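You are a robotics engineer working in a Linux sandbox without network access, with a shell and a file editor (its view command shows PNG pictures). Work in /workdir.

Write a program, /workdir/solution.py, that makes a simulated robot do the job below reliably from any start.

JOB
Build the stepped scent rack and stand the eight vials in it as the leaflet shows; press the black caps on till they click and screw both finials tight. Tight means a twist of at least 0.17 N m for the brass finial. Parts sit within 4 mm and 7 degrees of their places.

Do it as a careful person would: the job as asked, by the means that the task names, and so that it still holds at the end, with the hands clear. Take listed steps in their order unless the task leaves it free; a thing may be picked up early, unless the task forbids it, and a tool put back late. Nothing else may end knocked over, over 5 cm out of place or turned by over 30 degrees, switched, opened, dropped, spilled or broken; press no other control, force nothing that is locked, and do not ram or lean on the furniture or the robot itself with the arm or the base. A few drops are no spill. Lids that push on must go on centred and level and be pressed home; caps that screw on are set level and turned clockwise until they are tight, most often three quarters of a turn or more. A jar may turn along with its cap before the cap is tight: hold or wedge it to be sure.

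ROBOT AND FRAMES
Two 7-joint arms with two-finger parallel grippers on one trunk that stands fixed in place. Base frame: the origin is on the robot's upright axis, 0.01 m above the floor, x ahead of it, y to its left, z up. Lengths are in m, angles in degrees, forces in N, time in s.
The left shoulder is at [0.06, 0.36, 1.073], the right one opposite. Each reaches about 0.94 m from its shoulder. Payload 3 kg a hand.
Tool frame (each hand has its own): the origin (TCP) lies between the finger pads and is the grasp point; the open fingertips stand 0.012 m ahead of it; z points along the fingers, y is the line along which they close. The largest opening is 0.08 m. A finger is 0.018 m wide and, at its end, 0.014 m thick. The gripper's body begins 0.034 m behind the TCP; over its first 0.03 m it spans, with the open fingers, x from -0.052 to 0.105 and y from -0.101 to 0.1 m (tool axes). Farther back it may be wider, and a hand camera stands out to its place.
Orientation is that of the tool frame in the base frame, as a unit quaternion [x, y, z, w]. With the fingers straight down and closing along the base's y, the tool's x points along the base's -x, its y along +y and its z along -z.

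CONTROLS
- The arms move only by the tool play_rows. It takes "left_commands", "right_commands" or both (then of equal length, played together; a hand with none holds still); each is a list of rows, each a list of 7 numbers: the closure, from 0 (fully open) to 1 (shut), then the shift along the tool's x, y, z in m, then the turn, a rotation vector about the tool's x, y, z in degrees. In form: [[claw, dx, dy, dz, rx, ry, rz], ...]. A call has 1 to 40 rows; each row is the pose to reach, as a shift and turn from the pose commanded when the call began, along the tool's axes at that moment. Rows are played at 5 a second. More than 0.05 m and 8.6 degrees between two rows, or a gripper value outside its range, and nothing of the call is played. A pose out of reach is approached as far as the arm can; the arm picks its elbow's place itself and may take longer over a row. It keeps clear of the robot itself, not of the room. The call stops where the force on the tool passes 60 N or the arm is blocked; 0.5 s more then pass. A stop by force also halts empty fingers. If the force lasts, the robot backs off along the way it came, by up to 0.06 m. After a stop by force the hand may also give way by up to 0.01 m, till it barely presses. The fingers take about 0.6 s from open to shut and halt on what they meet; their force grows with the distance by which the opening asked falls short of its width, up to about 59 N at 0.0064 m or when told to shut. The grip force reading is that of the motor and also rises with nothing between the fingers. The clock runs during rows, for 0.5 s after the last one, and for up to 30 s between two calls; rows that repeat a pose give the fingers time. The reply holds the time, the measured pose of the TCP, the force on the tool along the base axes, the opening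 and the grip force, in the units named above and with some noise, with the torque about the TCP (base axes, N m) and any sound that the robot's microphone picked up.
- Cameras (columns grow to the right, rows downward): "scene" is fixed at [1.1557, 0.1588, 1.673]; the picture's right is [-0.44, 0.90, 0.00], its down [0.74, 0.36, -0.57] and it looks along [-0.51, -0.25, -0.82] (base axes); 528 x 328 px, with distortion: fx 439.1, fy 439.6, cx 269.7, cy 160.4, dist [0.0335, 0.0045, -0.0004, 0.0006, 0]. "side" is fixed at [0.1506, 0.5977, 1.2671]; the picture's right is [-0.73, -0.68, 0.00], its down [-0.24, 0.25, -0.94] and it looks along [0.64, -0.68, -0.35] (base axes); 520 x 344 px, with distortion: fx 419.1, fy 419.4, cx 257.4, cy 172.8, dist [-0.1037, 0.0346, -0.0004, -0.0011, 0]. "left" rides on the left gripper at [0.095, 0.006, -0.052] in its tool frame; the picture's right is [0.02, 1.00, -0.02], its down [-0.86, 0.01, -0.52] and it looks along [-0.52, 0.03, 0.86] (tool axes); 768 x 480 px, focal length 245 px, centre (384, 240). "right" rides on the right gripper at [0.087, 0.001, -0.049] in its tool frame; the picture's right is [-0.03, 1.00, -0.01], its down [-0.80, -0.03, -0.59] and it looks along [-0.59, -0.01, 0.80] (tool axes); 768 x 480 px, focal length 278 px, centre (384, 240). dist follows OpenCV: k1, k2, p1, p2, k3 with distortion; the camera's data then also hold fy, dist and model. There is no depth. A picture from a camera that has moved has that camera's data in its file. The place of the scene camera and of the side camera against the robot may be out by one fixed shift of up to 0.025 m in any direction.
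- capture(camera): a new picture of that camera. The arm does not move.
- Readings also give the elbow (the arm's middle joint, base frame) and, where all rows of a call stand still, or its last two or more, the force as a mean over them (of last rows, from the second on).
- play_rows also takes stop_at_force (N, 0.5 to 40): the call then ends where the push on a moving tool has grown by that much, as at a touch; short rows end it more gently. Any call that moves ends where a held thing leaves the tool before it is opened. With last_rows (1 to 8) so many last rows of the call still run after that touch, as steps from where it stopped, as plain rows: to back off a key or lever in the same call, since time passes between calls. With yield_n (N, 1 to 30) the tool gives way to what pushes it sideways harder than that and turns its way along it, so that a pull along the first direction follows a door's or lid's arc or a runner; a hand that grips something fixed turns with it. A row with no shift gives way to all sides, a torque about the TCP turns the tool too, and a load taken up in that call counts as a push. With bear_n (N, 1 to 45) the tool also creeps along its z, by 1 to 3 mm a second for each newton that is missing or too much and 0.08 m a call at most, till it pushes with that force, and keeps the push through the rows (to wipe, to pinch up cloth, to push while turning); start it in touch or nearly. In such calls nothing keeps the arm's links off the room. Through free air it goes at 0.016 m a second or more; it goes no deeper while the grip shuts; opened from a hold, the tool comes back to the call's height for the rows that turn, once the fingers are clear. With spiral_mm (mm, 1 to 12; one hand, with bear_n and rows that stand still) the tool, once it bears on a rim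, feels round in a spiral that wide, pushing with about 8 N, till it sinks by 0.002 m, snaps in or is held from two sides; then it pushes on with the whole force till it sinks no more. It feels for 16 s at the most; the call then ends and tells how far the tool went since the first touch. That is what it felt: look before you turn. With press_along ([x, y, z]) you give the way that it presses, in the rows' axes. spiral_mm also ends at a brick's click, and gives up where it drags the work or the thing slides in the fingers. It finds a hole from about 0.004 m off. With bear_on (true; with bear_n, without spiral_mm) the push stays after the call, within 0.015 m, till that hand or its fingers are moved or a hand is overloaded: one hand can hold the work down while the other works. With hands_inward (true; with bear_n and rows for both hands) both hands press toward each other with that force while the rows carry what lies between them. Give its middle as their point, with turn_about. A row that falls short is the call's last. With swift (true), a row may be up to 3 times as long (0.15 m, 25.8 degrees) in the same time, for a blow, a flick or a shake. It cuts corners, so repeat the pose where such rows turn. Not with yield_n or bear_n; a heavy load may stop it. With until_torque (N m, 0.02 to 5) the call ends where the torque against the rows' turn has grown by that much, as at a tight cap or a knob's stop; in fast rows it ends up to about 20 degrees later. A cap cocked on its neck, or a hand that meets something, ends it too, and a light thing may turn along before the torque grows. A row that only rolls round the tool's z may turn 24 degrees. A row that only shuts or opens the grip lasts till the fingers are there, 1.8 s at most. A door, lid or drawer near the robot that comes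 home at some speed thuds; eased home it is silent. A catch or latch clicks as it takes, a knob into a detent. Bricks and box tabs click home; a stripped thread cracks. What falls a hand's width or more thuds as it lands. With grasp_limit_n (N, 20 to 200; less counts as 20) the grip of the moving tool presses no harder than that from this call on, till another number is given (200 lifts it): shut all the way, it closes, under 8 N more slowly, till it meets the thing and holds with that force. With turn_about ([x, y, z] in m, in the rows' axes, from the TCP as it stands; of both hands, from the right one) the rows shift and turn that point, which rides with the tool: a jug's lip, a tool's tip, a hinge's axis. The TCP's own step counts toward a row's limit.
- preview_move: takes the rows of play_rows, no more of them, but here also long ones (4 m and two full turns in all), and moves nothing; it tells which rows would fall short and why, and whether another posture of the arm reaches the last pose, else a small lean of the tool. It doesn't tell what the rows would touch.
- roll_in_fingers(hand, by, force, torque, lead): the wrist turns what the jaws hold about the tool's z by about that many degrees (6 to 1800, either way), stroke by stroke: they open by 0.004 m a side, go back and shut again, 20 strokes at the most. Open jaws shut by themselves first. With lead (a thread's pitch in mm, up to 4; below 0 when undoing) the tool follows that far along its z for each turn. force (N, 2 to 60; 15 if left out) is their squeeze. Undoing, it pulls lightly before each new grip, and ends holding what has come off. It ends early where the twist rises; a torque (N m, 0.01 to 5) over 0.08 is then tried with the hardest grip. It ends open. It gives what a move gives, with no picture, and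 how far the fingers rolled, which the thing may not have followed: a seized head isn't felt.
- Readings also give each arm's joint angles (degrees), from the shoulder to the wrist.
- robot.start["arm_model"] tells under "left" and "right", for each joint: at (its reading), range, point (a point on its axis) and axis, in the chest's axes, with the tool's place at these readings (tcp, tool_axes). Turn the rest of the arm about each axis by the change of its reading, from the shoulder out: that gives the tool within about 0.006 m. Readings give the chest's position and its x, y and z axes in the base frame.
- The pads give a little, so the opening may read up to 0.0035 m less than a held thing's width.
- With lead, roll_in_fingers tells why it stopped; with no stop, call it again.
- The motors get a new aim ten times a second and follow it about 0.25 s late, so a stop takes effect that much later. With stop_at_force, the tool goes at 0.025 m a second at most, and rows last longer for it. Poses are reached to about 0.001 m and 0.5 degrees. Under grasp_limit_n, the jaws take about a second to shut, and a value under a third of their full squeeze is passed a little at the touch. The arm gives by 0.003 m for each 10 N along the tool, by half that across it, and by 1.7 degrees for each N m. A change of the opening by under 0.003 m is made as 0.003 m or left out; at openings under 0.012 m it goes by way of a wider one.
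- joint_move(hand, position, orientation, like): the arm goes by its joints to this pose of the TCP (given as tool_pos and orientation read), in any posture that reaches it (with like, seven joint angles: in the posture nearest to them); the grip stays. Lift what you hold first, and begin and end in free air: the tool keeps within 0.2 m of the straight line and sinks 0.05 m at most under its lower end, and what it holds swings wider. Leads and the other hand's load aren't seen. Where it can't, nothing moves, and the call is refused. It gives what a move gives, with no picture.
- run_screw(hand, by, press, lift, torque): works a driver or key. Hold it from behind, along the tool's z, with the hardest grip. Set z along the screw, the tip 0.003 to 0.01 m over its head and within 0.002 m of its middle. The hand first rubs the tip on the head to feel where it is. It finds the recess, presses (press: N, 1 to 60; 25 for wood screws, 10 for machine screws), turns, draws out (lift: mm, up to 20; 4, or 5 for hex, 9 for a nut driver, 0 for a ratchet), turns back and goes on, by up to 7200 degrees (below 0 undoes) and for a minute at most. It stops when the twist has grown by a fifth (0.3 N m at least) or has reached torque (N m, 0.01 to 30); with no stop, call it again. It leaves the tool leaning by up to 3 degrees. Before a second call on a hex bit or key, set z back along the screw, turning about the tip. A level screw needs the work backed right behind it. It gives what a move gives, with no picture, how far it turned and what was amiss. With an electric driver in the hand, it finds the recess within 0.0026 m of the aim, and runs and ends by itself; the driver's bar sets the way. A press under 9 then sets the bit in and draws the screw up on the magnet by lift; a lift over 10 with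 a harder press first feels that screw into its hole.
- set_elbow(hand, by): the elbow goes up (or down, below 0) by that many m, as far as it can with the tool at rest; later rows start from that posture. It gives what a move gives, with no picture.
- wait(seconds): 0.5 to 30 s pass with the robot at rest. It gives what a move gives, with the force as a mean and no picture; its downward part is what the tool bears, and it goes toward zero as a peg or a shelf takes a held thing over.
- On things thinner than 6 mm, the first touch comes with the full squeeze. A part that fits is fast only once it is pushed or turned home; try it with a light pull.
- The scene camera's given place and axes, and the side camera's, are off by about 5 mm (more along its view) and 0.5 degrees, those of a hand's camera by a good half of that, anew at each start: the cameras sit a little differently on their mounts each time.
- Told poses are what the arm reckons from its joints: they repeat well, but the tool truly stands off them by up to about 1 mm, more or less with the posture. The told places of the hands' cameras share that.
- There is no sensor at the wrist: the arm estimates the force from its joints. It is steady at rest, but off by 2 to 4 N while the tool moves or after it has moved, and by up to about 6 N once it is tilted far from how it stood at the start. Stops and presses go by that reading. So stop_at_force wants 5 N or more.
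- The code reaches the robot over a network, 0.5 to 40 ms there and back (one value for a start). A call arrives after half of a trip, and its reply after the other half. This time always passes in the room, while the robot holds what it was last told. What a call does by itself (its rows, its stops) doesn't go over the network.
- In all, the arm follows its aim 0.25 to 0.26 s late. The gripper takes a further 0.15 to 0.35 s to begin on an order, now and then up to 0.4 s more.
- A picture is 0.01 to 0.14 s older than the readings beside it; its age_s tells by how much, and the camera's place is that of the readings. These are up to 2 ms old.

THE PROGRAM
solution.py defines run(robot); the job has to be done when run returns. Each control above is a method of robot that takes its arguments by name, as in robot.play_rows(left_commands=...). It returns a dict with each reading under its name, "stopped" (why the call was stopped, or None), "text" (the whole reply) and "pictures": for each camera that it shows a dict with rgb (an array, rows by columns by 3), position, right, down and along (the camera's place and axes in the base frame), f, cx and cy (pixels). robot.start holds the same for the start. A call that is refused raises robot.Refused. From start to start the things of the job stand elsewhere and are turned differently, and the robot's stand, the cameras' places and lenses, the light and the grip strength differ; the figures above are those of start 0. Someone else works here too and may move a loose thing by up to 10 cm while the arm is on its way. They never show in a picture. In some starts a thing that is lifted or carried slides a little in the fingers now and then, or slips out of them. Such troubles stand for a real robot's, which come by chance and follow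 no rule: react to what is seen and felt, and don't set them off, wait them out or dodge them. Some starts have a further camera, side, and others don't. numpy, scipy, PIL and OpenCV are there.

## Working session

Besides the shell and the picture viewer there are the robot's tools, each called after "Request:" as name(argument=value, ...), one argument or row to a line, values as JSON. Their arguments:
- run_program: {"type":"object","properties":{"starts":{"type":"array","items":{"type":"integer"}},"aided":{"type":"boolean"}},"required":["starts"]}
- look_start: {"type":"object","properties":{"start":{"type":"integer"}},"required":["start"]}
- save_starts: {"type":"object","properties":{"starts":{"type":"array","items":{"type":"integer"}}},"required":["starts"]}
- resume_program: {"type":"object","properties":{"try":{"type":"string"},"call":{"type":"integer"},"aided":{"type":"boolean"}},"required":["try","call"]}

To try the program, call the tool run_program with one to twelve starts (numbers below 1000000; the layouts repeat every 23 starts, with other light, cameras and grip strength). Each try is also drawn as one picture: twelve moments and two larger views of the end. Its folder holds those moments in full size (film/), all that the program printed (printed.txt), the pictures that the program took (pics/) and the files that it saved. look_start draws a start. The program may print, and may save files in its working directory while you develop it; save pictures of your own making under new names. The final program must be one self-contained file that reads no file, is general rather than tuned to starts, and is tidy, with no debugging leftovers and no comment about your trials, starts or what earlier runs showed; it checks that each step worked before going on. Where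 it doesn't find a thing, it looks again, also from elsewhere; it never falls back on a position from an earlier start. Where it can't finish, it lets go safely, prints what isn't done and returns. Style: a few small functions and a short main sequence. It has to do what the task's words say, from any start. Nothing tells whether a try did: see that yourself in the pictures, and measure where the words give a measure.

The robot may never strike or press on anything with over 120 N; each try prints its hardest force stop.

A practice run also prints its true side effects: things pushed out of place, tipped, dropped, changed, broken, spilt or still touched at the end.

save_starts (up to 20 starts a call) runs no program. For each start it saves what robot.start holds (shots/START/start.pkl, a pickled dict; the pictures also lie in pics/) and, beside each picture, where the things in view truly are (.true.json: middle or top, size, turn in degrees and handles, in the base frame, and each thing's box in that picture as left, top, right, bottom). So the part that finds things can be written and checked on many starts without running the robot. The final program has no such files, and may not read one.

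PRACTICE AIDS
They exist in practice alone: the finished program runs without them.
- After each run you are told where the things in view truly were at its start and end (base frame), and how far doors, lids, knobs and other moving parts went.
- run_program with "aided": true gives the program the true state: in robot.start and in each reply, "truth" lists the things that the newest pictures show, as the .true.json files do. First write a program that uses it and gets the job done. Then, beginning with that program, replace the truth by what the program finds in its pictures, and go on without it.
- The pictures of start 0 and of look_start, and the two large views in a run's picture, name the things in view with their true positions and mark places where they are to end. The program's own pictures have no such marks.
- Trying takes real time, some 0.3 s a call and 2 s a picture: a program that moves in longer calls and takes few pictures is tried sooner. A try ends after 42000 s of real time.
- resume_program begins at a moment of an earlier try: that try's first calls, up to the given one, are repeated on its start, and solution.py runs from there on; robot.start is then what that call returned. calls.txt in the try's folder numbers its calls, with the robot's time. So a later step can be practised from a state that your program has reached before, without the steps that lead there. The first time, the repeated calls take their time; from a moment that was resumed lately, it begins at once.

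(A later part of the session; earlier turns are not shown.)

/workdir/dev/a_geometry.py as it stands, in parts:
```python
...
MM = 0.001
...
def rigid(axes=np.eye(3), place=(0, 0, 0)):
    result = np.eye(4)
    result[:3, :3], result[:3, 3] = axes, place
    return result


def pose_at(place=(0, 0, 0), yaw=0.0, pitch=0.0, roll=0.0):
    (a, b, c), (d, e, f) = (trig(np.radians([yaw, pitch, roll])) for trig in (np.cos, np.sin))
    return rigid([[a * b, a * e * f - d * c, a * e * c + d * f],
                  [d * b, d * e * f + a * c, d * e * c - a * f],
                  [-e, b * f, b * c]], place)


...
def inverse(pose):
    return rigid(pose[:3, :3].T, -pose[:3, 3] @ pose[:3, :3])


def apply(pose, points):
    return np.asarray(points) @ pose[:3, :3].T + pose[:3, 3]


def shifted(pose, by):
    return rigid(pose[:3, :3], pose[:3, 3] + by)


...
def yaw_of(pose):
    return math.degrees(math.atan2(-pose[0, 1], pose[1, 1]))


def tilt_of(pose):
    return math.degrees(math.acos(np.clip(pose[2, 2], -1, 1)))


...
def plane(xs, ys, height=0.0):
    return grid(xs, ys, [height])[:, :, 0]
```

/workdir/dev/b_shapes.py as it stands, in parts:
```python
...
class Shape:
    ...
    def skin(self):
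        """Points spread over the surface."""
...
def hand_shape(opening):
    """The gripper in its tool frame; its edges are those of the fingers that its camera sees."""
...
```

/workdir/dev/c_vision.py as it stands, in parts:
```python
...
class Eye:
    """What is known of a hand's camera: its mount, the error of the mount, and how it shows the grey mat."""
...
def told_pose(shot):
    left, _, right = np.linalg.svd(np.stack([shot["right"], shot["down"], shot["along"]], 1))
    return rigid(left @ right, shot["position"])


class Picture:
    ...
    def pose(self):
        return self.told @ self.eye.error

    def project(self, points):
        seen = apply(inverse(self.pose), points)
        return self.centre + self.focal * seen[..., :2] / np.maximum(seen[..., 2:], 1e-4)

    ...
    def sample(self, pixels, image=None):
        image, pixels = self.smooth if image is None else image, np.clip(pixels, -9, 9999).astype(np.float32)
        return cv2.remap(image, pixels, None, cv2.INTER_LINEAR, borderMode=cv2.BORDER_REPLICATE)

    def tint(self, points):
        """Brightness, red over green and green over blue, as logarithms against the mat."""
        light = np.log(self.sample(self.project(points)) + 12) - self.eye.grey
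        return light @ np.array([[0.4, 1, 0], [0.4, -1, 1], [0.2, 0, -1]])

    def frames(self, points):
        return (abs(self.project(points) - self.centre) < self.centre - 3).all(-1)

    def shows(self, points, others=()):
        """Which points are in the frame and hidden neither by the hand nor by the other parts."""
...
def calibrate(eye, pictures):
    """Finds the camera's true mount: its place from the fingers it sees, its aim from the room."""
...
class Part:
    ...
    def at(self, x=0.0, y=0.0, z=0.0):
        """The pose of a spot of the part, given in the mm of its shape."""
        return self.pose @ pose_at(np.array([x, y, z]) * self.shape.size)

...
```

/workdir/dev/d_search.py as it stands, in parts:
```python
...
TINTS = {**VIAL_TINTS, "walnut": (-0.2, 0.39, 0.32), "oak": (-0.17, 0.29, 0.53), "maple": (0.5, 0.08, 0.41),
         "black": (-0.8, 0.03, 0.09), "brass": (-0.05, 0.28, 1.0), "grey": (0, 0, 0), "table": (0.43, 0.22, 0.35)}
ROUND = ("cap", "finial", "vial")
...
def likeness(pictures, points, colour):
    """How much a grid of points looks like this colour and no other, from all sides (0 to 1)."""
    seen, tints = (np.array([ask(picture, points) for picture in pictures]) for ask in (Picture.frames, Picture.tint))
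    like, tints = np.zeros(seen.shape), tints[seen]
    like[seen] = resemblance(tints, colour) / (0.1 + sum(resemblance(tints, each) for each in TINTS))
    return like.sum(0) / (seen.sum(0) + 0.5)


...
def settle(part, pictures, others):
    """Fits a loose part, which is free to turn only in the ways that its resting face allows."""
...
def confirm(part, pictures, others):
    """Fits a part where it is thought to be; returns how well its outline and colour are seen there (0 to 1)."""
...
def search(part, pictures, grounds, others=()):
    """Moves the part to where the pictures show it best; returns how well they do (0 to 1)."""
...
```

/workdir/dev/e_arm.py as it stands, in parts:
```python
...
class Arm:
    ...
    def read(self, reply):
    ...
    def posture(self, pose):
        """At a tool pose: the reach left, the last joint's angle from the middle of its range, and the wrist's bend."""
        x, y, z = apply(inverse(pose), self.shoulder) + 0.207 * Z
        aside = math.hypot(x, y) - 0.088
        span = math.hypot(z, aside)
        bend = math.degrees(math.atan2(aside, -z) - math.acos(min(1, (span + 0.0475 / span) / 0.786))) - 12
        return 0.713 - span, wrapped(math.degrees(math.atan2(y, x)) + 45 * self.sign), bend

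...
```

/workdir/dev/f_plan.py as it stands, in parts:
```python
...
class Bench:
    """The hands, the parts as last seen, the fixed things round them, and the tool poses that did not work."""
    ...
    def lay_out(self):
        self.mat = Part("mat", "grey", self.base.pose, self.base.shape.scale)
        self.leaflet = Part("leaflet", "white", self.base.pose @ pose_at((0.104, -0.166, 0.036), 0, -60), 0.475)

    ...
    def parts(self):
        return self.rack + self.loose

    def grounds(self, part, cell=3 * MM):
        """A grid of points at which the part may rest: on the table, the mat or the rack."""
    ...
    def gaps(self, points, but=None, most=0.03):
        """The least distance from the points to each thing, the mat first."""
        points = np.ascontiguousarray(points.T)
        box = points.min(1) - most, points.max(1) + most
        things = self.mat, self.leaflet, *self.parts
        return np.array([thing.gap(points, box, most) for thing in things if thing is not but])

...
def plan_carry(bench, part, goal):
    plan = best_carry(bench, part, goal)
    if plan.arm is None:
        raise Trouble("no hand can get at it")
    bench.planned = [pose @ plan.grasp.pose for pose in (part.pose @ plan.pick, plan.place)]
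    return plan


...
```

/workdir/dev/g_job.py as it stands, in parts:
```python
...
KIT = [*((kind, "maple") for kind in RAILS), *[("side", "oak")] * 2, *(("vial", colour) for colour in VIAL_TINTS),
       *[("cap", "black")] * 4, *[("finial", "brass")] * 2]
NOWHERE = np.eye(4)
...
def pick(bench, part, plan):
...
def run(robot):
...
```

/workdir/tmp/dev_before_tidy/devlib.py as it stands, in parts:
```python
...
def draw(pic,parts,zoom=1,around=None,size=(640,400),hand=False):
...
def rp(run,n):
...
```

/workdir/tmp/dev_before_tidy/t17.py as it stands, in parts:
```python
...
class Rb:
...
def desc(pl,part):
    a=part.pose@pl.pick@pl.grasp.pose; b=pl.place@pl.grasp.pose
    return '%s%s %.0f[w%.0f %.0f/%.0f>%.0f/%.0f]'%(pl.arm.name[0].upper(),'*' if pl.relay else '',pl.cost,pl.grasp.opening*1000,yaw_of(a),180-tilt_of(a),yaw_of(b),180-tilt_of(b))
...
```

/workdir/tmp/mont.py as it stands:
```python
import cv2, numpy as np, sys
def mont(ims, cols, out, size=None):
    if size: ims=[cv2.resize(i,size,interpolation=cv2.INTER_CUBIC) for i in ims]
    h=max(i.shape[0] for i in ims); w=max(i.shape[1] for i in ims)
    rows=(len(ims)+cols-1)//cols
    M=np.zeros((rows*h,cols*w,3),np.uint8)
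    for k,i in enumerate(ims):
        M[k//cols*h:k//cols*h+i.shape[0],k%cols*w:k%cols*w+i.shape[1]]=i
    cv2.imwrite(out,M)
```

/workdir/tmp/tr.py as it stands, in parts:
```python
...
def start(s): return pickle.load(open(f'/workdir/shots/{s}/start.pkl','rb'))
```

```bash
cd /workdir; python dev/log.py 035 | sed -E 's/\|V[0-9]+\/[0-9]+/|V/g' | cut -c1-1700
```

```text
### 035_start101 found(maple three well rail 0.71 [587.6 -539.8 844.6] yaw 10.8 tilt 16) found(red vial 0.62 [834.3 -43.9 837.9] yaw -26.0 tilt 90) found(brass finial 0.57 [548.6 -406.8 836.4] yaw -173.7 tilt 129) lf0.49|S39/14 right 8[w60/70 -84/0>91/0]|S61/19 set(0.67 d[0.1 -0.7 0.6] r[-0.1 0.3 -0.5])|R83/24 set(0.59 d[-0.9 0.4 0.4] r[0.3 0.5 0.2]) sought@87/26(0.59 d[-0.9 0.4 0.4] r[0.3 0.6 0.2]) h1:24.5 h2:4.|R108/29|C129/34 p25|C152/37 p16|C175/40 p17|C198/43 p15|R221/46|F243/51 stroke@264/56(right 26 143 0).. tw(2332.5 14 0.46)
brass finial: tight at 0.46 N m|F356/58 right RELAY 40[w24/34 -7/19>1/20] right RELAY 17[w24/34 0/25>16/48] right RELAY 9[w24/34 15/11>1/6] set(0.83 d[5. 2.5 -1.4] r[0.2 16.9 -0.]) stroke@415/71(right 26 151 0).. tw(2332.5 15 0.4)
brass finial: tight at 0.40 N m|V|V|V|V|V|V|V|V right RELAY 53[w23/32 154/45>1/45] OFF@658/110([4.6 -0.6 -4.2] [1. 0.2 0.6]) OFF@660/110([-4. 0. 3.6] [-0.5 -0.1 -0.6]) right RELAY 19[w23/32 0/25>1/48] slid@683/114(0.78 d[-3.9 -0.3 1.1] r[-1.4 -1.2 -0.]) right RELAY 10[w23/32 0/11>1/6] set(0.79 d[11.1 3.1 2.3] r[0.2 17.3 -0.1]) DONE@716/121()
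Done: the rack is built and the vials stand in it.

### 035_start107 lf0.47|S39/14|S62/19 h1:0.1|R87/24 h1:28.5 h2:23.2 h3:4.4|R114/29|C135/34 p20|C157/37 p12|C180/40 p15|C203/43 heard: snap|R224/46|F246/51 stroke@267/56(right 26 142 0)..... tw(2167.5 24 0.27) tw(2197.5 1 0.29) tw(2227.5 1 0.32) tw(2272.5 6 0.42)
brass finial: tight at 0.42 N m|F391/58 stroke@412/63(right 26 158 0) tw(2152.5 12 0.23) tw(2182.5 1 0.24) tw(2220.0 5 0.39)
brass finial: tight at 0.39 N m|V|V|V|V|V|V|V h1:0.4|V DONE@674/105()
Done: the rack is built and the vials stand in it.

### 035_start108 found(maple three well rail 0.78 [716. -350.5 833.] yaw 14.7 tilt 16) found(oak side 0.38 [927.3 -172.6 876.7] yaw -86.2 tilt 10) found(oak side 0.46 [959.6 -190.8 870.7] yaw 84.1 tilt 30) lf0.67|S39/14 right RELAY 21[w61/71 4/28>95/18] set(0.26 d[-1.4 -5.6 0.4] r[1.2 -0.5 -1.5]) sought@43/16(0.36 d[-3.8 -24.5 0.5] r[-6.4 -2. -0.5]) TROUBLE@43/16(oak side: it is not seen)
oak side: it is not seen found(oak side 0.41 [942.1 -192.2 887.1] yaw -110.9 tilt 15) found(oak side 0.39 [942.8 -192.4 867.] yaw -99.8 tilt 21) right RELAY 45[w61/71 -19/40>95/48] set(0.30 d[-1.6 -1.1 -3.] r[-2.2 1.3 -2.7]) sought@76/28(0.47 d[54.9 -270. -3.5] r[-19.8 6.8 -142.8]) TROUBLE@76/28(oak side: it is not seen)
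oak side: it is not seen found(oak side 0.41 [712.1 -395.2 830.5] yaw 102.7 tilt 7) found(oak side 0.38 [670.5 -489.2 860.2] yaw 95.2 tilt 9) right 8[w10/20 103/22>5/18] set(0.16 d[8.8 2. 3.4] r[1. 0.8 2.2]) sought@110/40(0.56 d[260. 274.4 -13.8] r[-34.1 -111.5 60.7]) TROUBLE@110/40(oak side: no hand can get at it)
oak side: no hand can get at it found(oak side 0.42 [954. -191.1 878.1] yaw 96.0 tilt 7) found(oak side 0.44 [951.9 -192.6 855.3] yaw 96.7 tilt 22) right RELAY 43[w61/71 6/39>5/32] set(0.33 d[0.9 -0.1 -1.3] r[0.2 -0.6 1.3]) sought@143/52(0.32 d[-34. 15.2 2.4] r[2.8 -7.1 178.7]) TROUBLE@143/52(oak side: it is not seen)
oak side: it is not seen found(oak side 0.42 [959.9 -190.4 870.5] yaw 95.2 tilt 28) found(oak side 0.35 [925. -217.5 873.2] yaw -85.1 tilt 7) TROUBLE@169/62(oak side: no hand can get at it)
oak side: no hand can get at it
Not done: oak side: no hand can get at it. Not fitted: maple three well rail, maple three well rail, maple two well rail, oak side, oak side, red vial, orange vial, yellow vial, green vial, teal vial,

### 035_start110 cal0.59 found(brass finial 0.63 [515.2 -301.3 832.5] yaw 165.5 tilt 130) lf0.35|S39/14|S62/19 h1:14.4 h2:2.8|R89/24|R110/29|C131/34 h1:12.7 h2:5.5 p18|C157/37 p17|C180/40 p17|C203/43 p24|R227/46|F249/51 stroke@270/56(right 26 140 0).. tw(2017.5 13 0.47)
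brass finial: tight at 0.47 N m|F352/58 right RELAY 40[w24/34 -11/20>-3/20] right RELAY 17[w24/34 -2/25>-3/48] right RELAY 9[w24/34 -3/11>-3/6] set(0.82 d[4. -0.4 -1.3] r[0.1 17.1 -0.]) stroke@411/71(right 26 156 0).... tw(2025.0 6 0.21) tw(2055.0 4 0.4)
brass finial: tight at 0.40 N m|V|V|V|V|V|V|V|V DONE@687/113()
Done: the rack is built and the vials stand in it.
```

```bash
cd /workdir && cat > dev/t31.py <<'EOF'
exec(open('/workdir/dev/devlib.py').read())
def note(*a): pass
ims=[draw(rp('035_start108',n),[],1.2,(0.82,0.135,0.877),(320,250)) for n in (7,8,9,10,11,12,13,4)]
cv2.imwrite('/workdir/tmp/v.png',np.vstack([np.hstack(ims[:4]),np.hstack(ims[4:])]))
EOF
python dev/t31.py; ls shots | tr '\n' ' '; ls shots/16/pics | head -12; ls runs/034_start107/pics | grep png | sed -n '5,22p' | tr '\n' ' '
```

```text
0 1 10 11 12 14 15 16 17 18 19 2 20 21 22 23 3 32 36 4 5 6 7 8 9 000_left.json
000_left.png
000_left.true.json
000_right.json
000_right.png
000_right.true.json
000_scene.json
000_scene.png
000_scene.true.json
000_side.json
000_side.png
000_side.true.json
001_right.png 002_left.png 007_right.png 009_right.png 012_right.png 015_right.png 017_right.png 020_right.png 022_right.png 025_right.png 032_left.png 034_left.png 037_left.png 039_left.png 042_left.png 050_right.png 054_right.png 056_right.png 
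```

View /workdir/tmp/v.png

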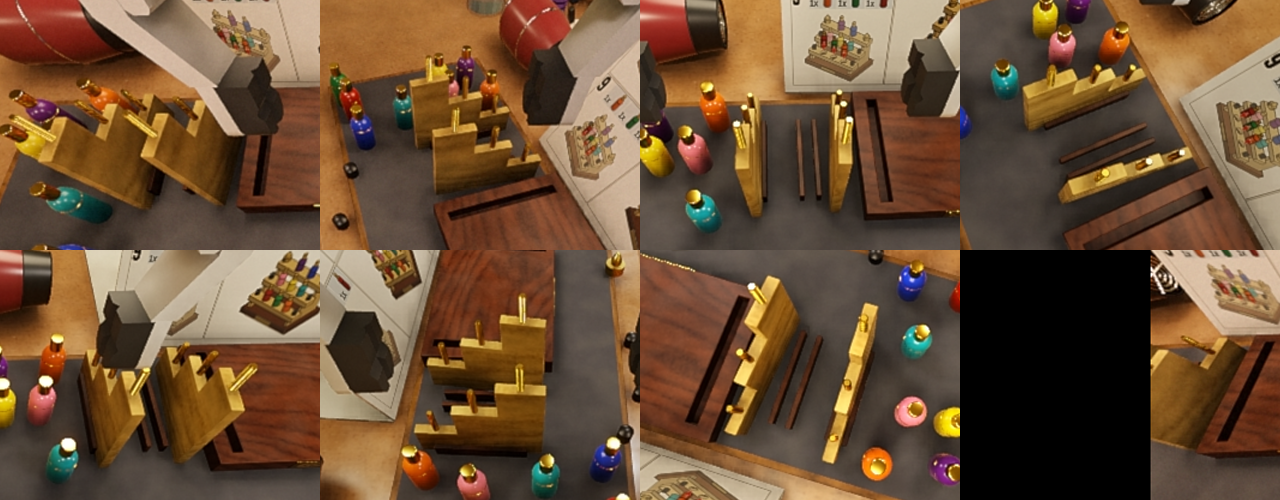

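Request:
save_starts(
  starts=[100,101,102,103,104,105,106,107,108,109,110,111],
)

```text
shots/100: start.pkl, pics/000_scene.true.json, pics/000_right.true.json, pics/000_left.true.json, pics/000_side.true.json
shots/101: start.pkl, pics/000_scene.true.json, pics/000_right.true.json, pics/000_left.true.json, pics/000_side.true.json
shots/102: start.pkl, pics/000_scene.true.json, pics/000_right.true.json, pics/000_left.true.json, pics/000_side.true.json
shots/103: start.pkl, pics/000_scene.true.json, pics/000_right.true.json, pics/000_left.true.json, pics/000_side.true.json
shots/104: start.pkl, pics/000_scene.true.json, pics/000_right.true.json, pics/000_left.true.json, pics/000_side.true.json
shots/105: start.pkl, pics/000_scene.true.json, pics/000_right.true.json, pics/000_left.true.json, pics/000_side.true.json
shots/106: start.pkl, pics/000_scene.true.json, pics/000_right.true.json, pics/000_left.true.json, pics/000_side.true.json
shots/107: start.pkl, pics/000_scene.true.json, pics/000_right.true.json, pics/000_left.true.json, pics/000_side.true.json
shots/108: start.pkl, pics/000_scene.true.json, pics/000_right.true.json, pics/000_left.true.json, pics/000_side.true.json
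shots/109: start.pkl, pics/000_scene.true.json, pics/000_right.true.json, pics/000_left.true.json, pics/000_side.true.json
shots/110: start.pkl, pics/000_scene.true.json, pics/000_right.true.json, pics/000_left.true.json, pics/000_side.true.json
shots/111: start.pkl, pics/000_scene.true.json, pics/000_right.true.json, pics/000_left.true.json, pics/000_side.true.json
```

```bash
cd /workdir && mkdir -p tmp/bench && cat > dev/blib.py <<'EOF'
"cached first overviews of recorded runs"
exec(open('/workdir/dev/t17.py').read().split('for s in map')[0])
def note(*a): pass
def raw_pics(run):
    s=int(run.split('start')[1]); st=pickle.load(open(f'/workdir/shots/{s}/start.pkl','rb')); out=[]; eyes={}
    for f in sorted(glob.glob(f'/workdir/runs/{run}/pics/*.png'),key=lambda f:int(f.split('/')[-1].split('_')[0])):
        n,h=f.split('/')[-1][:-4].split('_')
        if int(n)==0: continue
        d=json.load(open(f[:-3]+'json'))
        if int(n)<3: eyes[h]=Eye(inverse(rigid(Rotation.from_quat(st[h+'_orientation']).as_matrix(),st[h+'_tool_pos']))@told_pose(d)); continue
        d['rgb']=cv2.imread(f)[...,::-1]; p=Picture(d,eyes[h],0.08); p.d=dict(arm=h,call=int(n)); out.append(p)
    return out
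def tune(P,mat):
    felt=apply(mat,plane(np.linspace(-0.13,-0.08,8),np.linspace(-0.16,0.32,40)))
    for own in (P[:5],P[5:]):
        for p in own: p.eye=own[0].eye
        calibrate(own[0].eye,own); own[0].eye.grey=np.log(12+np.median(np.concatenate([p.sample(p.project(felt))[p.frames(felt)] for p in own]),0))
def make(run):
    if os.path.exists(f'/workdir/runs/{run}/p001.pkl'): A=[rp(run,n) for n in range(1,18)]
    else: A=raw_pics(run)[:17]
    k=3 if A[3].d['arm']=='right' else 6; P=A[k:k+10]
    if hasattr(P[0],'parts'): base=P[0].parts[0]
    else:
        base=Part('base','walnut',np.eye(4),.96)
        for j in range(0,k,3): A[j].eye.grey=np.log(12+np.percentile([p.rgb[::8,::8] for p in A[j:j+3]],97,(0,1,2)))-0.82
        print(run,k,search(base,A[:k],[plane(np.arange(0.4,1.1,0.008),np.arange(-0.7,0.7,0.008),z) for z in np.arange(0.75,0.92,0.02)]))
    tune(P,base.pose); settle(base,P,())
    pickle.dump(dict(run=run,k=k,base=(base.pose,base.shape.scale),P=[(p.rgb,p.focal,p.centre,p.told,p.eye.mount,p.eye.error,p.eye.grey) for p in P]),open('/workdir/tmp/bench/%s.pkl'%run.split('start')[1],'wb'))
def load(s):
    d=pickle.load(open(f'/workdir/tmp/bench/{s}.pkl','rb')); P=[]
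    for rgb,f,c,T,m,err,g in d['P']:
        e=Eye(m); e.error,e.grey=err,g; P.append(Picture(dict(rgb=rgb,f=f,cx=c[0]+.5,cy=c[1]+.5,right=T[:3,0],down=T[:3,1],along=T[:3,2],position=T[:3,3]),e,0.08))
    base=Part('base','walnut',*d['base']); rb=Rb(1)
    return P,Bench([Arm(rb,'right'),Arm(rb,'left')],base,[Part(k,c,NOWHERE,base.shape.scale) for k,c in KIT])
def cached(): return sorted(int(f.split('/')[-1][:-4]) for f in glob.glob('/workdir/tmp/bench/[0-9]*.pkl'))
EOF
cat > dev/t36.py <<'EOF'
exec(open('/workdir/dev/blib.py').read())
runs={}
for d in sorted(glob.glob('/workdir/runs/0*_start*')):
    r=d.split('/')[-1]
    if int(r[:3])>=19 and int(r[:3]) not in (20,22,24,28,29) and (os.path.exists(d+'/p017.pkl') or not os.path.exists(d+'/p001.pkl') and int(r[:3])>33): runs[int(r.split('start')[1])]=r
for s in sorted(runs)[int(sys.argv[1])::2]:
    if not os.path.exists(f'/workdir/tmp/bench/{s}.pkl'): make(runs[s])
    f=f'/workdir/tmp/bench/f{s}.pkl'
    if not os.path.exists(f):
        P,B=load(s); out=[]
        for q in B.loose: out.append((search(q,P,B.grounds(q),B.parts),q.pose))
        pickle.dump(out,open(f,'wb')); print(s,[(q.name,round(o[0],2)) for q,o in zip(B.loose,out) if o[0]<.6],flush=True)
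EOF
export OMP_NUM_THREADS=1 OPENBLAS_NUM_THREADS=1; (python dev/t36.py 0 > tmp/a.txt 2>&1 & python dev/t36.py 1 > tmp/b.txt 2>&1; wait); cat tmp/a.txt tmp/b.txt | cut -c1-200 | grep -v "\[\]"
```

```text
Still running in the background as job /tmp/bash_jobs.1000/e38bfcaf7b3f (pid 9512).
```

```bash
cd /workdir; cat /tmp/bash_jobs.1000/e38bfcaf7b3f/stdout | sed 's/np.float64//g'; ls tmp/bench | grep -c "^f"
```

```text
16 [('brass finial', (0.56)), ('brass finial', (0.55))]
51 [('brass finial', (0.53))]
61 [('maple three well rail', (0.58))]
68 [('maple three well rail', (0.6))]
79 [('brass finial', (0.56))]
101 [('brass finial', (0.57))]
034_start103 3 0.8977727293968201
034_start105 3 0.7555986046791077
105 [('brass finial', (0.58))]
034_start109 3 0.8524933457374573
034_start111 3 0.8330344557762146
3 [('brass finial', (0.56))]
9 [('brass finial', (0.55))]
15 [('brass finial', (0.59))]
56 [('oak side', (0.6)), ('teal vial', (0.59))]
59 [('brass finial', (0.48))]
62 [('brass finial', (0.58))]
64 [('brass finial', (0.57))]
034_start100 3 0.802752673625946
034_start102 3 0.827640175819397
034_start104 3 0.7644273638725281
034_start106 3 0.8027791380882263
108 [('oak side', (0.38)), ('oak side', (0.39))]
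43
```

```bash
cd /workdir && cat > dev/t37.py <<'EOF'
"tints of each kind over the starts"
exec(open('/workdir/dev/blib.py').read())
np.set_printoptions(precision=2)
T=collections.defaultdict(list); L=collections.defaultdict(list); S=cached()
for s in S:
    P,B=load(s); F=pickle.load(open(f'/workdir/tmp/bench/f{s}.pkl','rb'))
    if s==108:
        F[3:5]=pickle.load(open(f'/workdir/tmp/bench/f16.pkl','rb'))[3:5]; pickle.dump(F,open(f'/workdir/tmp/bench/f{s}.pkl','wb'))
    for q,o in zip(B.loose,F): q.pose=o[1]
    here=collections.defaultdict(list); lk=collections.defaultdict(list)
    for q in B.parts:
        layer=B.grounds(q)[0]+8.5*MM*Z; pts=layer[q.gaps(layer)<0]
        if not len(pts): continue
        here[q.colour]+= [p.tint(pts[None])[0][p.shows(pts,[o for o in B.parts if o is not q])] for p in P]
        lk[q.colour].append(likeness(P,pts[None],q.colour).mean())
    pts=apply(B.mat.pose,np.array([(x,y,-.008) for x in (-.17,-.18) for y in np.linspace(-.3,.3,30)])); here['table']=[p.tint(pts[None])[0][p.shows(pts,B.parts)] for p in P]; lk['table']=[0]
    for c in here: T[c].append(np.median(np.concatenate(here[c]),0)); L[c].append(min(lk[c]))
for c in T:
    t=np.array(T[c]); print(c,TINTS[c],'mean',t.mean(0),'sd',t.std(0),'lo',t.min(0),'hi',t.max(0),'like',np.percentile(L[c],[0,10,50]),S[np.argmin(L[c])])
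print('108',T['oak'][S.index(108)])
EOF
python dev/t37.py
```

```text
walnut (-0.2, 0.39, 0.32) mean [-0.16  0.39  0.32] sd [0.05 0.04 0.08] lo [-0.24  0.32  0.16] hi [-0.04  0.48  0.5 ] like [0.17 0.27 0.38] 106
maple (0.5, 0.08, 0.41) mean [0.52 0.08 0.42] sd [0.06 0.02 0.05] lo [0.41 0.02 0.33] hi [0.66 0.13 0.54] like [0.27 0.31 0.38] 51
oak (-0.17, 0.29, 0.53) mean [-0.43  0.28  0.5 ] sd [0.07 0.03 0.08] lo [-0.56  0.21  0.34] hi [-0.28  0.35  0.75] like [0.15 0.24 0.29] 108
red (-0.48, 1.24, 0.08) mean [-0.59  1.28  0.08] sd [0.13 0.14 0.24] lo [-0.85  0.99 -0.48] hi [-0.12  1.65  0.62] like [0.24 0.28 0.45] 107
orange (-0.16, 0.7, 0.83) mean [-0.24  0.74  0.88] sd [0.14 0.07 0.24] lo [-0.54  0.6   0.51] hi [0.06 0.89 1.38] like [0.19 0.22 0.32] 0
yellow (0.17, 0.14, 1.36) mean [0.1  0.15 1.44] sd [0.12 0.05 0.26] lo [-0.18  0.08  0.98] hi [0.38 0.24 2.01] like [0.25 0.29 0.43] 62
green (-0.37, -0.7, 0.85) mean [-0.54 -0.75  0.81] sd [0.16 0.11 0.09] lo [-0.9  -1.06  0.59] hi [-0.26 -0.5   1.05] like [0.22 0.32 0.46] 15
teal (-0.23, -0.96, 0.1) mean [-0.39 -1.02  0.06] sd [0.12 0.16 0.05] lo [-0.66 -1.34 -0.03] hi [-0.17 -0.58  0.17] like [0.23 0.29 0.41] 3
blue (-0.45, -0.24, -0.83) mean [-0.63 -0.28 -0.89] sd [0.12 0.09 0.06] lo [-0.89 -0.44 -1.04] hi [-0.42 -0.11 -0.76] like [0.31 0.37 0.48] 68
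purple (-0.43, 0.62, -0.75) mean [-0.61  0.6  -0.78] sd [0.11 0.07 0.11] lo [-0.78  0.46 -1.01] hi [-0.39  0.75 -0.53] like [0.3  0.33 0.5 ] 108
pink (0.29, 0.46, -0.15) mean [ 0.17  0.55 -0.16] sd [0.12 0.07 0.07] lo [-0.05  0.41 -0.3 ] hi [ 0.39  0.7  -0.  ] like [0.2  0.28 0.42] 108
black (-0.8, 0.03, 0.09) mean [-0.41  0.02  0.07] sd [0.06 0.01 0.02] lo [-0.54  0.    0.  ] hi [-0.3   0.05  0.13] like [0.16 0.22 0.27] 100
brass (-0.05, 0.28, 1.0) mean [-0.    0.28  0.85] sd [0.09 0.05 0.12] lo [-0.2   0.19  0.62] hi [0.22 0.41 1.13] like [0.17 0.2  0.27] 85
table (0.43, 0.22, 0.35) mean [0.49 0.21 0.36] sd [0.05 0.04 0.07] lo [0.38 0.14 0.23] hi [0.6  0.28 0.51] like [0. 0. 0.] 0
108 [-0.4   0.26  0.75]
```

```bash
cd /workdir && cat > dev/t38.py <<'EOF'
exec(open('/workdir/dev/blib.py').read())
np.set_printoptions(precision=1)
A=raw_pics('034_start107'); _,B=load(107); P=A[3:13]; tune(P,B.mat.pose); print(settle(B.base,P,()),B.base.shape.scale,B.base.middle/MM); B.lay_out()
for q in B.loose:
    s=search(q,P,B.grounds(q),B.parts)
    if q.kind!='vial': print(q.name,round(s,2),q.middle/MM,round(tilt_of(q.pose),1))
print([(p.d['call'],p.d['arm'][0]) for p in A[26:40]])
d=rp('035_start107',34); print([(q.name,np.round(q.middle/MM),round(tilt_of(q.pose))) for q in d.parts if q.kind in('cap','finial','base')])
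EOF
python dev/t38.py; sed -n '120,145p' runs/034_start107/calls.txt | tr '\n' ';'
```

```text
0.8133118748664856 0.9488650081921474 [ 746.2 -218.2  844. ]
maple three well rail 0.82 [ 691.8 -498.8  848.7] 0.6
maple three well rail 0.84 [ 789.6 -494.9  848.4] 0.2
maple two well rail 0.81 [ 636.7 -473.   848.7] 0.2
oak side 0.74 [740.7   0.1 886.3] 0.0
oak side 0.71 [734.5 -66.1 886.4] 0.2
black cap 0.83 [ 650.7 -102.9  842.6] 0.0
black cap 0.81 [631.2 -50.9 842.7] 0.0
black cap 0.75 [ 583.1 -247.8  835.1] 0.0
black cap 0.69 [ 609.5 -401.6  842.4] 0.0
brass finial 0.79 [ 613.8 -115.   847.8] 0.0
brass finial 0.66 [ 605.8 -291.8  847.7] 0.0
[(123, 'r'), (131, 'r'), (133, 'r'), (136, 'r'), (138, 'r'), (147, 'r'), (157, 'r'), (159, 'r'), (162, 'r'), (164, 'r'), (170, 'r'), (172, 'r'), (174, 'r'), (176, 'r')]
[('walnut base', array([ 748., -218.,  845.]), 0), ('black cap', array([ 651., -103.,  842.]), 0), ('black cap', array([631., -51., 842.]), 0), ('black cap', array([ 583., -248.,  835.]), 0), ('black cap', array([ 609., -402.,  842.]), 0), ('brass finial', array([ 614., -115.,  847.]), 0), ('brass finial', array([ 606., -292.,  847.]), 0)]
120 217.4 s play_rows;121 220.8 s play_rows;122 220.8 s capture;123 222.3 s play_rows;124 224.3 s play_rows;125 225.7 s play_rows;126 227.6 s play_rows;127 228.5 s play_rows;128 229.6 s play_rows;129 230.7 s play_rows;130 232.9 s play_rows;131 232.9 s capture;132 234.5 s play_rows;133 234.5 s capture;134 246.4 s play_rows;135 246.4 s capture;136 248.0 s play_rows;137 248.0 s capture;138 256.8 s play_rows;139 259.2 s play_rows;140 260.2 s joint_move;141 262.8 s play_rows;142 262.8 s capture;143 265.7 s play_rows;144 265.8 s capture;145 268.9 s play_rows;
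```

```bash
cd /workdir && cat > dev/t38.py <<'EOF'
exec(open('/workdir/dev/blib.py').read())
np.set_printoptions(precision=1)
A=raw_pics('034_start107'); _,B=load(107); P=A[3:13]; tune(P,B.mat.pose)
d=rp('035_start107',35); B.rack=d.rack; B.base=d.rack[0]; B.loose=d.parts[len(d.rack):]
print(len(A),len(B.rack))
L=A[34:36]; O=A[36:46]
for q in B.loose:
    if q.kind in('cap','finial'):
        t=copy.copy(q); print(q.name,q.middle/MM,round(confirm(t,L,[o for o in B.parts if o is not q]),2),round(confirm(copy.copy(q),O,[o for o in B.parts if o is not q]),2))
cv2.imwrite('/workdir/tmp/v.png',np.hstack([draw(p,[q for q in B.loose if q.kind in('cap','finial')],z,(0.61,-0.25,0.84),(420,330)) for p,z in ((A[4],1),(L[0],.7),(O[1],1))]))
EOF
python dev/t38.py
```

```text
76 5
black cap [ 650.6 -102.9  842.4] 0.91 0.84
black cap [631.1 -50.9 842.4] 0.93 0.83
black cap [ 582.8 -247.8  834.6] 0.0 0.0
black cap [ 609.1 -401.7  842. ] 0.85 0.67
brass finial [ 613.7 -114.9  847.5] 0.79 0.79
brass finial [ 605.7 -291.9  847.3] 0.77 0.75
```

View /workdir/tmp/v.png

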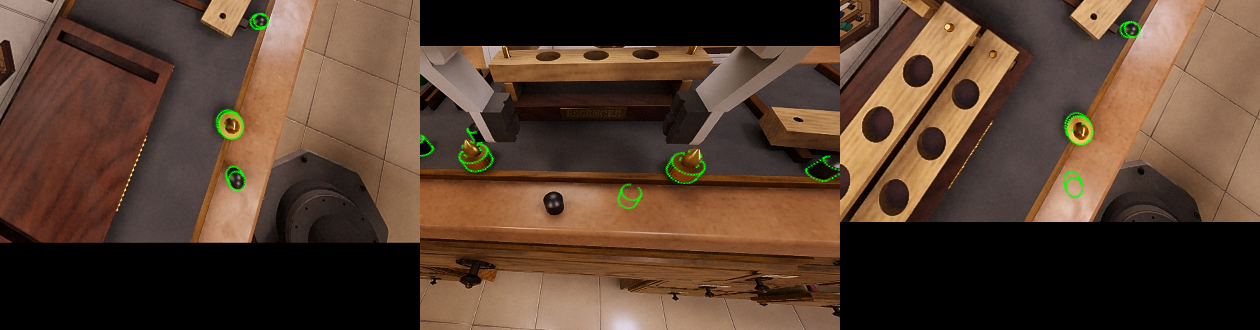

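```bash
cd /workdir && python - <<'EOF'
exec(open('/workdir/dev/t38.py').read().split('for q in B.loose:')[0])
q=[q for q in B.loose if q.kind=='cap'][2]
def note(tag,*a):
    if tag=='fits': print([(round(s,2),round(m,2),np.round(t.middle/MM).astype(int).tolist(),round(tilt_of(t.pose))) for s,m,t in [(float(s),float(m),t) for s,m,t in a[0]]])
for pics_ in (L,O):
    s=search(q,pics_,B.grounds(q),B.parts); print(s,q.middle/MM,tilt_of(q.pose))
    try: print(desc(plan_carry(B,q,B.base.at(-40,-90,47.5)),q))
    except Trouble: print('FAIL')
EOF
```

```text
76 5
[(0.93, 0.28, [573, -188, 835], 0), (0.93, 0.27, [573, -188, 832], 180), (0.56, 0.24, [574, -186, 832], 107), (0.42, 0.22, [691, -252, 861], 158), (0.6, 0.22, [575, -188, 831], 107), (0.34, 0.21, [692, -272, 863], 174), (0.38, 0.2, [696, -207, 862], 176), (0.43, 0.2, [571, -188, 836], 86), (0.39, 0.19, [703, -232, 856], 155), (0.48, 0.19, [574, -190, 834], 103)]
0.92696613073349 [ 573.2 -188.1  835.4] 0.0
R 1[w24 15/0>15/0]
[(0.78, 0.27, [573, -188, 835], 0), (0.77, 0.22, [573, -188, 832], 180), (0.55, 0.22, [572, -188, 833], 98), (0.56, 0.21, [573, -186, 834], 100), (0.58, 0.21, [573, -189, 834], 91), (0.55, 0.2, [574, -187, 833], 90), (0.48, 0.17, [887, -670, 859], 137)]
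0.7764059901237488 [ 573.2 -187.6  835.3] 0.0
R 1[w24 15/0>15/0]
```

```bash
cd /workdir && python - <<'EOF'
exec(open('/workdir/dev/t38.py').read().split('for q in B.loose:')[0])
q=[q for q in B.loose if q.kind=='cap'][2]
for z in (832,835):
    q.pose=pose_at(pitch=180); q.pose=shifted(q.pose,np.array([573,-188,z])*MM-q.middle); out=''
    if z==832: print(confirm(copy.copy(q),O,[]))
    for j in range(4):
        try: pl=plan_carry(B,q,B.base.at(-40,-90,47.5))
        except Trouble: out+=' FAIL'; break
        out+=' '+desc(pl,q)+'t%.0f'%tilt_of(pl.place); q.pose=pl.place
        if 5<tilt_of(pl.place)<20: q.pose=pose_at(pl.place[:3,3]-2*MM*Z)
        if not pl.relay: break
    print(z,out)
# lowest point of found parts against the ground, all starts
R=collections.defaultdict(list)
for s in cached():
    P,B=load(s); F=pickle.load(open(f'/workdir/tmp/bench/f{s}.pkl','rb'))
    for q,o in zip(B.loose,F):
        q.pose=o[1]; g=B.mat.gaps(apply(q.pose,q.shape.skin)).min()/MM
        if q.kind in ROUND:
            R[q.kind].append(g)
            if tilt_of(q.pose)>5 or abs(g)>2.5: print(s,s%23,q.kind,round(o[0],2),round(tilt_of(q.pose)),round(g,1),end=' | ')
print({k:(np.round(np.mean(v),1),np.round(np.std(v),1)) for k,v in R.items()})
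EOF
```

```text
76 5
0.7718295454978943
832  FAIL
835  FAIL
2 2 vial 0.8 0 2.5 | 2 2 vial 0.83 0 2.6 | 3 3 finial 0.56 130 -0.8 | 9 9 vial 0.62 87 -0.1 | 9 9 finial 0.55 88 0.0 | 12 12 finial 0.72 22 0.2 | 53 7 finial 0.73 34 0.7 | 56 10 cap 0.68 88 0.5 | 56 10 finial 0.61 129 -0.2 | 59 13 vial 0.67 0 3.0 | 59 13 vial 0.64 0 3.2 | 59 13 vial 0.66 0 3.0 | 59 13 vial 0.67 0 3.6 | 59 13 vial 0.67 2 2.6 | 59 13 vial 0.71 0 3.0 | 59 13 finial 0.48 130 0.2 | 61 15 vial 0.77 0 2.7 | 61 15 vial 0.73 0 2.5 | 62 16 vial 0.75 0 2.5 | 64 18 vial 0.74 0 2.6 | 64 18 vial 0.72 0 2.8 | 64 18 finial 0.57 129 0.1 | 67 21 vial 0.83 0 2.6 | 79 10 cap 0.66 23 0.4 | 79 10 finial 0.56 128 -0.5 | 101 9 vial 0.62 90 0.5 | 101 9 finial 0.57 129 -0.1 | 102 10 vial 0.71 0 2.6 | 102 10 cap 0.69 90 0.4 | 102 10 finial 0.61 128 -0.7 | 104 12 finial 0.66 22 0.0 | 105 13 vial 0.71 0 2.7 | 105 13 vial 0.72 0 2.8 | 106 14 finial 0.69 27 -0.4 | 108 16 vial 0.75 0 2.6 | 108 16 vial 0.65 0 2.5 | 110 18 finial 0.63 130 -0.6 | 111 19 vial 0.75 0 2.7 | 111 19 vial 0.75 0 2.5 | 111 19 vial 0.74 0 2.6 | 111 19 vial 0.75 0 2.9 | 111 19 vial 0.75 0 2.6 | {'vial': (np.float64(1.7), np.float64(0.5)), 'cap': (np.float64(0.6), np.float64(0.5)), 'finial': (np.float64(0.1), np.float64(0.4))}
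```

```bash
cd /workdir; awk '/== red vial/{f=1} f' runs/035_start101/printed.txt | cut -c1-170 | head -14; python - <<'EOF'
exec(open('/workdir/dev/blib.py').read())
np.set_printoptions(precision=0)
A=raw_pics('034_start101')
for i,p in enumerate(A[107:118]): print(i+107,p.d,p.tool[:3,3]/MM,round(yaw_of(p.tool)),round(180-tilt_of(p.tool)))
EOF
sed -n '645,672p' runs/034_start101/calls.txt | tr '\n' ';' | sed 's/ play_rows//g'
```

```text
652/108 == red vial
652/108 plan right RELAY 53[w23/32 154/45>1/45]
657/110 settled red vial 0.68 d[ 0.1 -0.8  1. ] r[-0.9 -2.7 -0. ]
658/110 OFF [ 4.6 -0.6 -4.2] [1.  0.2 0.6] 
660/110 OFF [-4.   0.   3.6] [-0.5 -0.1 -0.6] 
661/110 lower 0 [-0.5 -0.3 -0.2] 
662/110 grip 22.0 22.8
666/111 held red vial 0.79 d[ 0.  0. -1.] r[ 0.   0.1 -0. ]
668/111 lower 0 [-0.9  0.3  5. ] touch
670/111 plan right RELAY 19[w23/32 0/25>1/48]
675/113 settled red vial 0.76 d[ 0.   0.  -0.7] r[-0.1 -0.2 -0. ]
679/113 lower 0 [-0.6 -0.  -0.4] 
680/113 grip 21.3 22.8
683/114 held red vial 0.63 d[-0.2  0.4 -0.3] r[-0.  -0.2 -0. ]
107 {'arm': 'right', 'call': 705} [ 698. -314.  977.] 15 0
108 {'arm': 'right', 'call': 709} [813. -74. 898.] 154 45
109 {'arm': 'right', 'call': 711} [844. -11. 943.] 154 45
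110 {'arm': 'right', 'call': 718} [ 650. -550. 1032.] 12 10
111 {'arm': 'right', 'call': 720} [ 698. -450. 1033.] -57 15
112 {'arm': 'right', 'call': 722} [ 759. -429.  983.] 13 22
113 {'arm': 'right', 'call': 724} [ 628. -342. 1024.] 12 15
114 {'arm': 'right', 'call': 726} [ 647. -261. 1033.] 88 5
115 {'arm': 'left', 'call': 731} [ 638. -112. 1034.] 12 12
116 {'arm': 'left', 'call': 733} [ 678.  -91. 1044.] 83 15
117 {'arm': 'left', 'call': 735} [ 637.   28. 1024.] 12 10
645 1196.3 s;646 1197.4 s;647 1198.5 s;648 1200.8 s;649 1200.8 s capture;650 1202.4 s;651 1202.4 s capture;652 1237.1 s;653 1238.7 s;654 1238.7 s capture;655 1240.8 s;656 1240.9 s capture;657 1242.7 s;658 1244.6 s;659 1249.3 s;660 1250.2 s;661 1251.1 s joint_move;662 1253.4 s;663 1253.4 s capture;664 1256.4 s;665 1256.4 s capture;666 1259.5 s;667 1259.5 s capture;668 1261.7 s;669 1261.7 s capture;670 1264.9 s;671 1264.9 s capture;672 1267.6 s;
```

```bash
cd /workdir && python - <<'EOF'
exec(open('/workdir/dev/blib.py').read())
np.set_printoptions(precision=0)
p=rp('035_start101',110); rb=Rb(1); B=Bench([Arm(rb,'right'),Arm(rb,'left')],p.parts[0],p.parts[p.d['rack']:]); B.rack=p.rack
q=B.loose[0]; pl=plan_carry(B,q,B.base.at(-40,48,37.5)); tool=q.pose@pl.pick@pl.grasp.pose
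print(desc(pl,q),tool[:3,3]/MM,pl.arm.posture(tool),pl.arm.posture(shifted(tool,.03*Z)),pl.arm.posture(p.tool),pl.arm.posture(rp('035_start101',109).tool))
ims=[]
for n in (10,13,110):
    v=rp('035_start101',n); c=np.array((0.86,-0.04,0.88)); z=.9; im=draw(v,[q],z,c,(420,380)); c=v.project(c)
    if n<100:
        for u in v.project(apply(shifted(tool,.03*Z),hand_shape(.08).skin[::12])): cv2.circle(im,(int(210-z*(u[0]-c[0])),int(190-z*(u[1]-c[1]))),1,(255,0,0),-1)
    ims.append(im)
cv2.imwrite('/workdir/tmp/v.png',np.hstack(ims))
EOF
grep -h "OFF\|JOINTS\|falls short" runs/02[5-9]*/printed.txt runs/03*/printed.txt | grep -v "held thing" | wc -l;  grep -H "JOINTS" runs/02[5-9]*/printed.txt runs/03*/printed.txt | cut -c1-120; grep -B1 -A3 "RELAY 5[0-9]" runs/025_start9/printed.txt | cut -c1-200 | head
```

```text
R* 55[w32 154/45>1/45] [828. -41. 843.] (0.04242253363246962, 65.50146867908865, 27.58524996422478) (0.04648132176576458, 67.18889343967561, 28.717084888306672) (0.022209556834703714, 69.59737881940319, 39.57458879044974) (0.07709763639017964, 69.69761991155372, 23.73079526725037)
29
```

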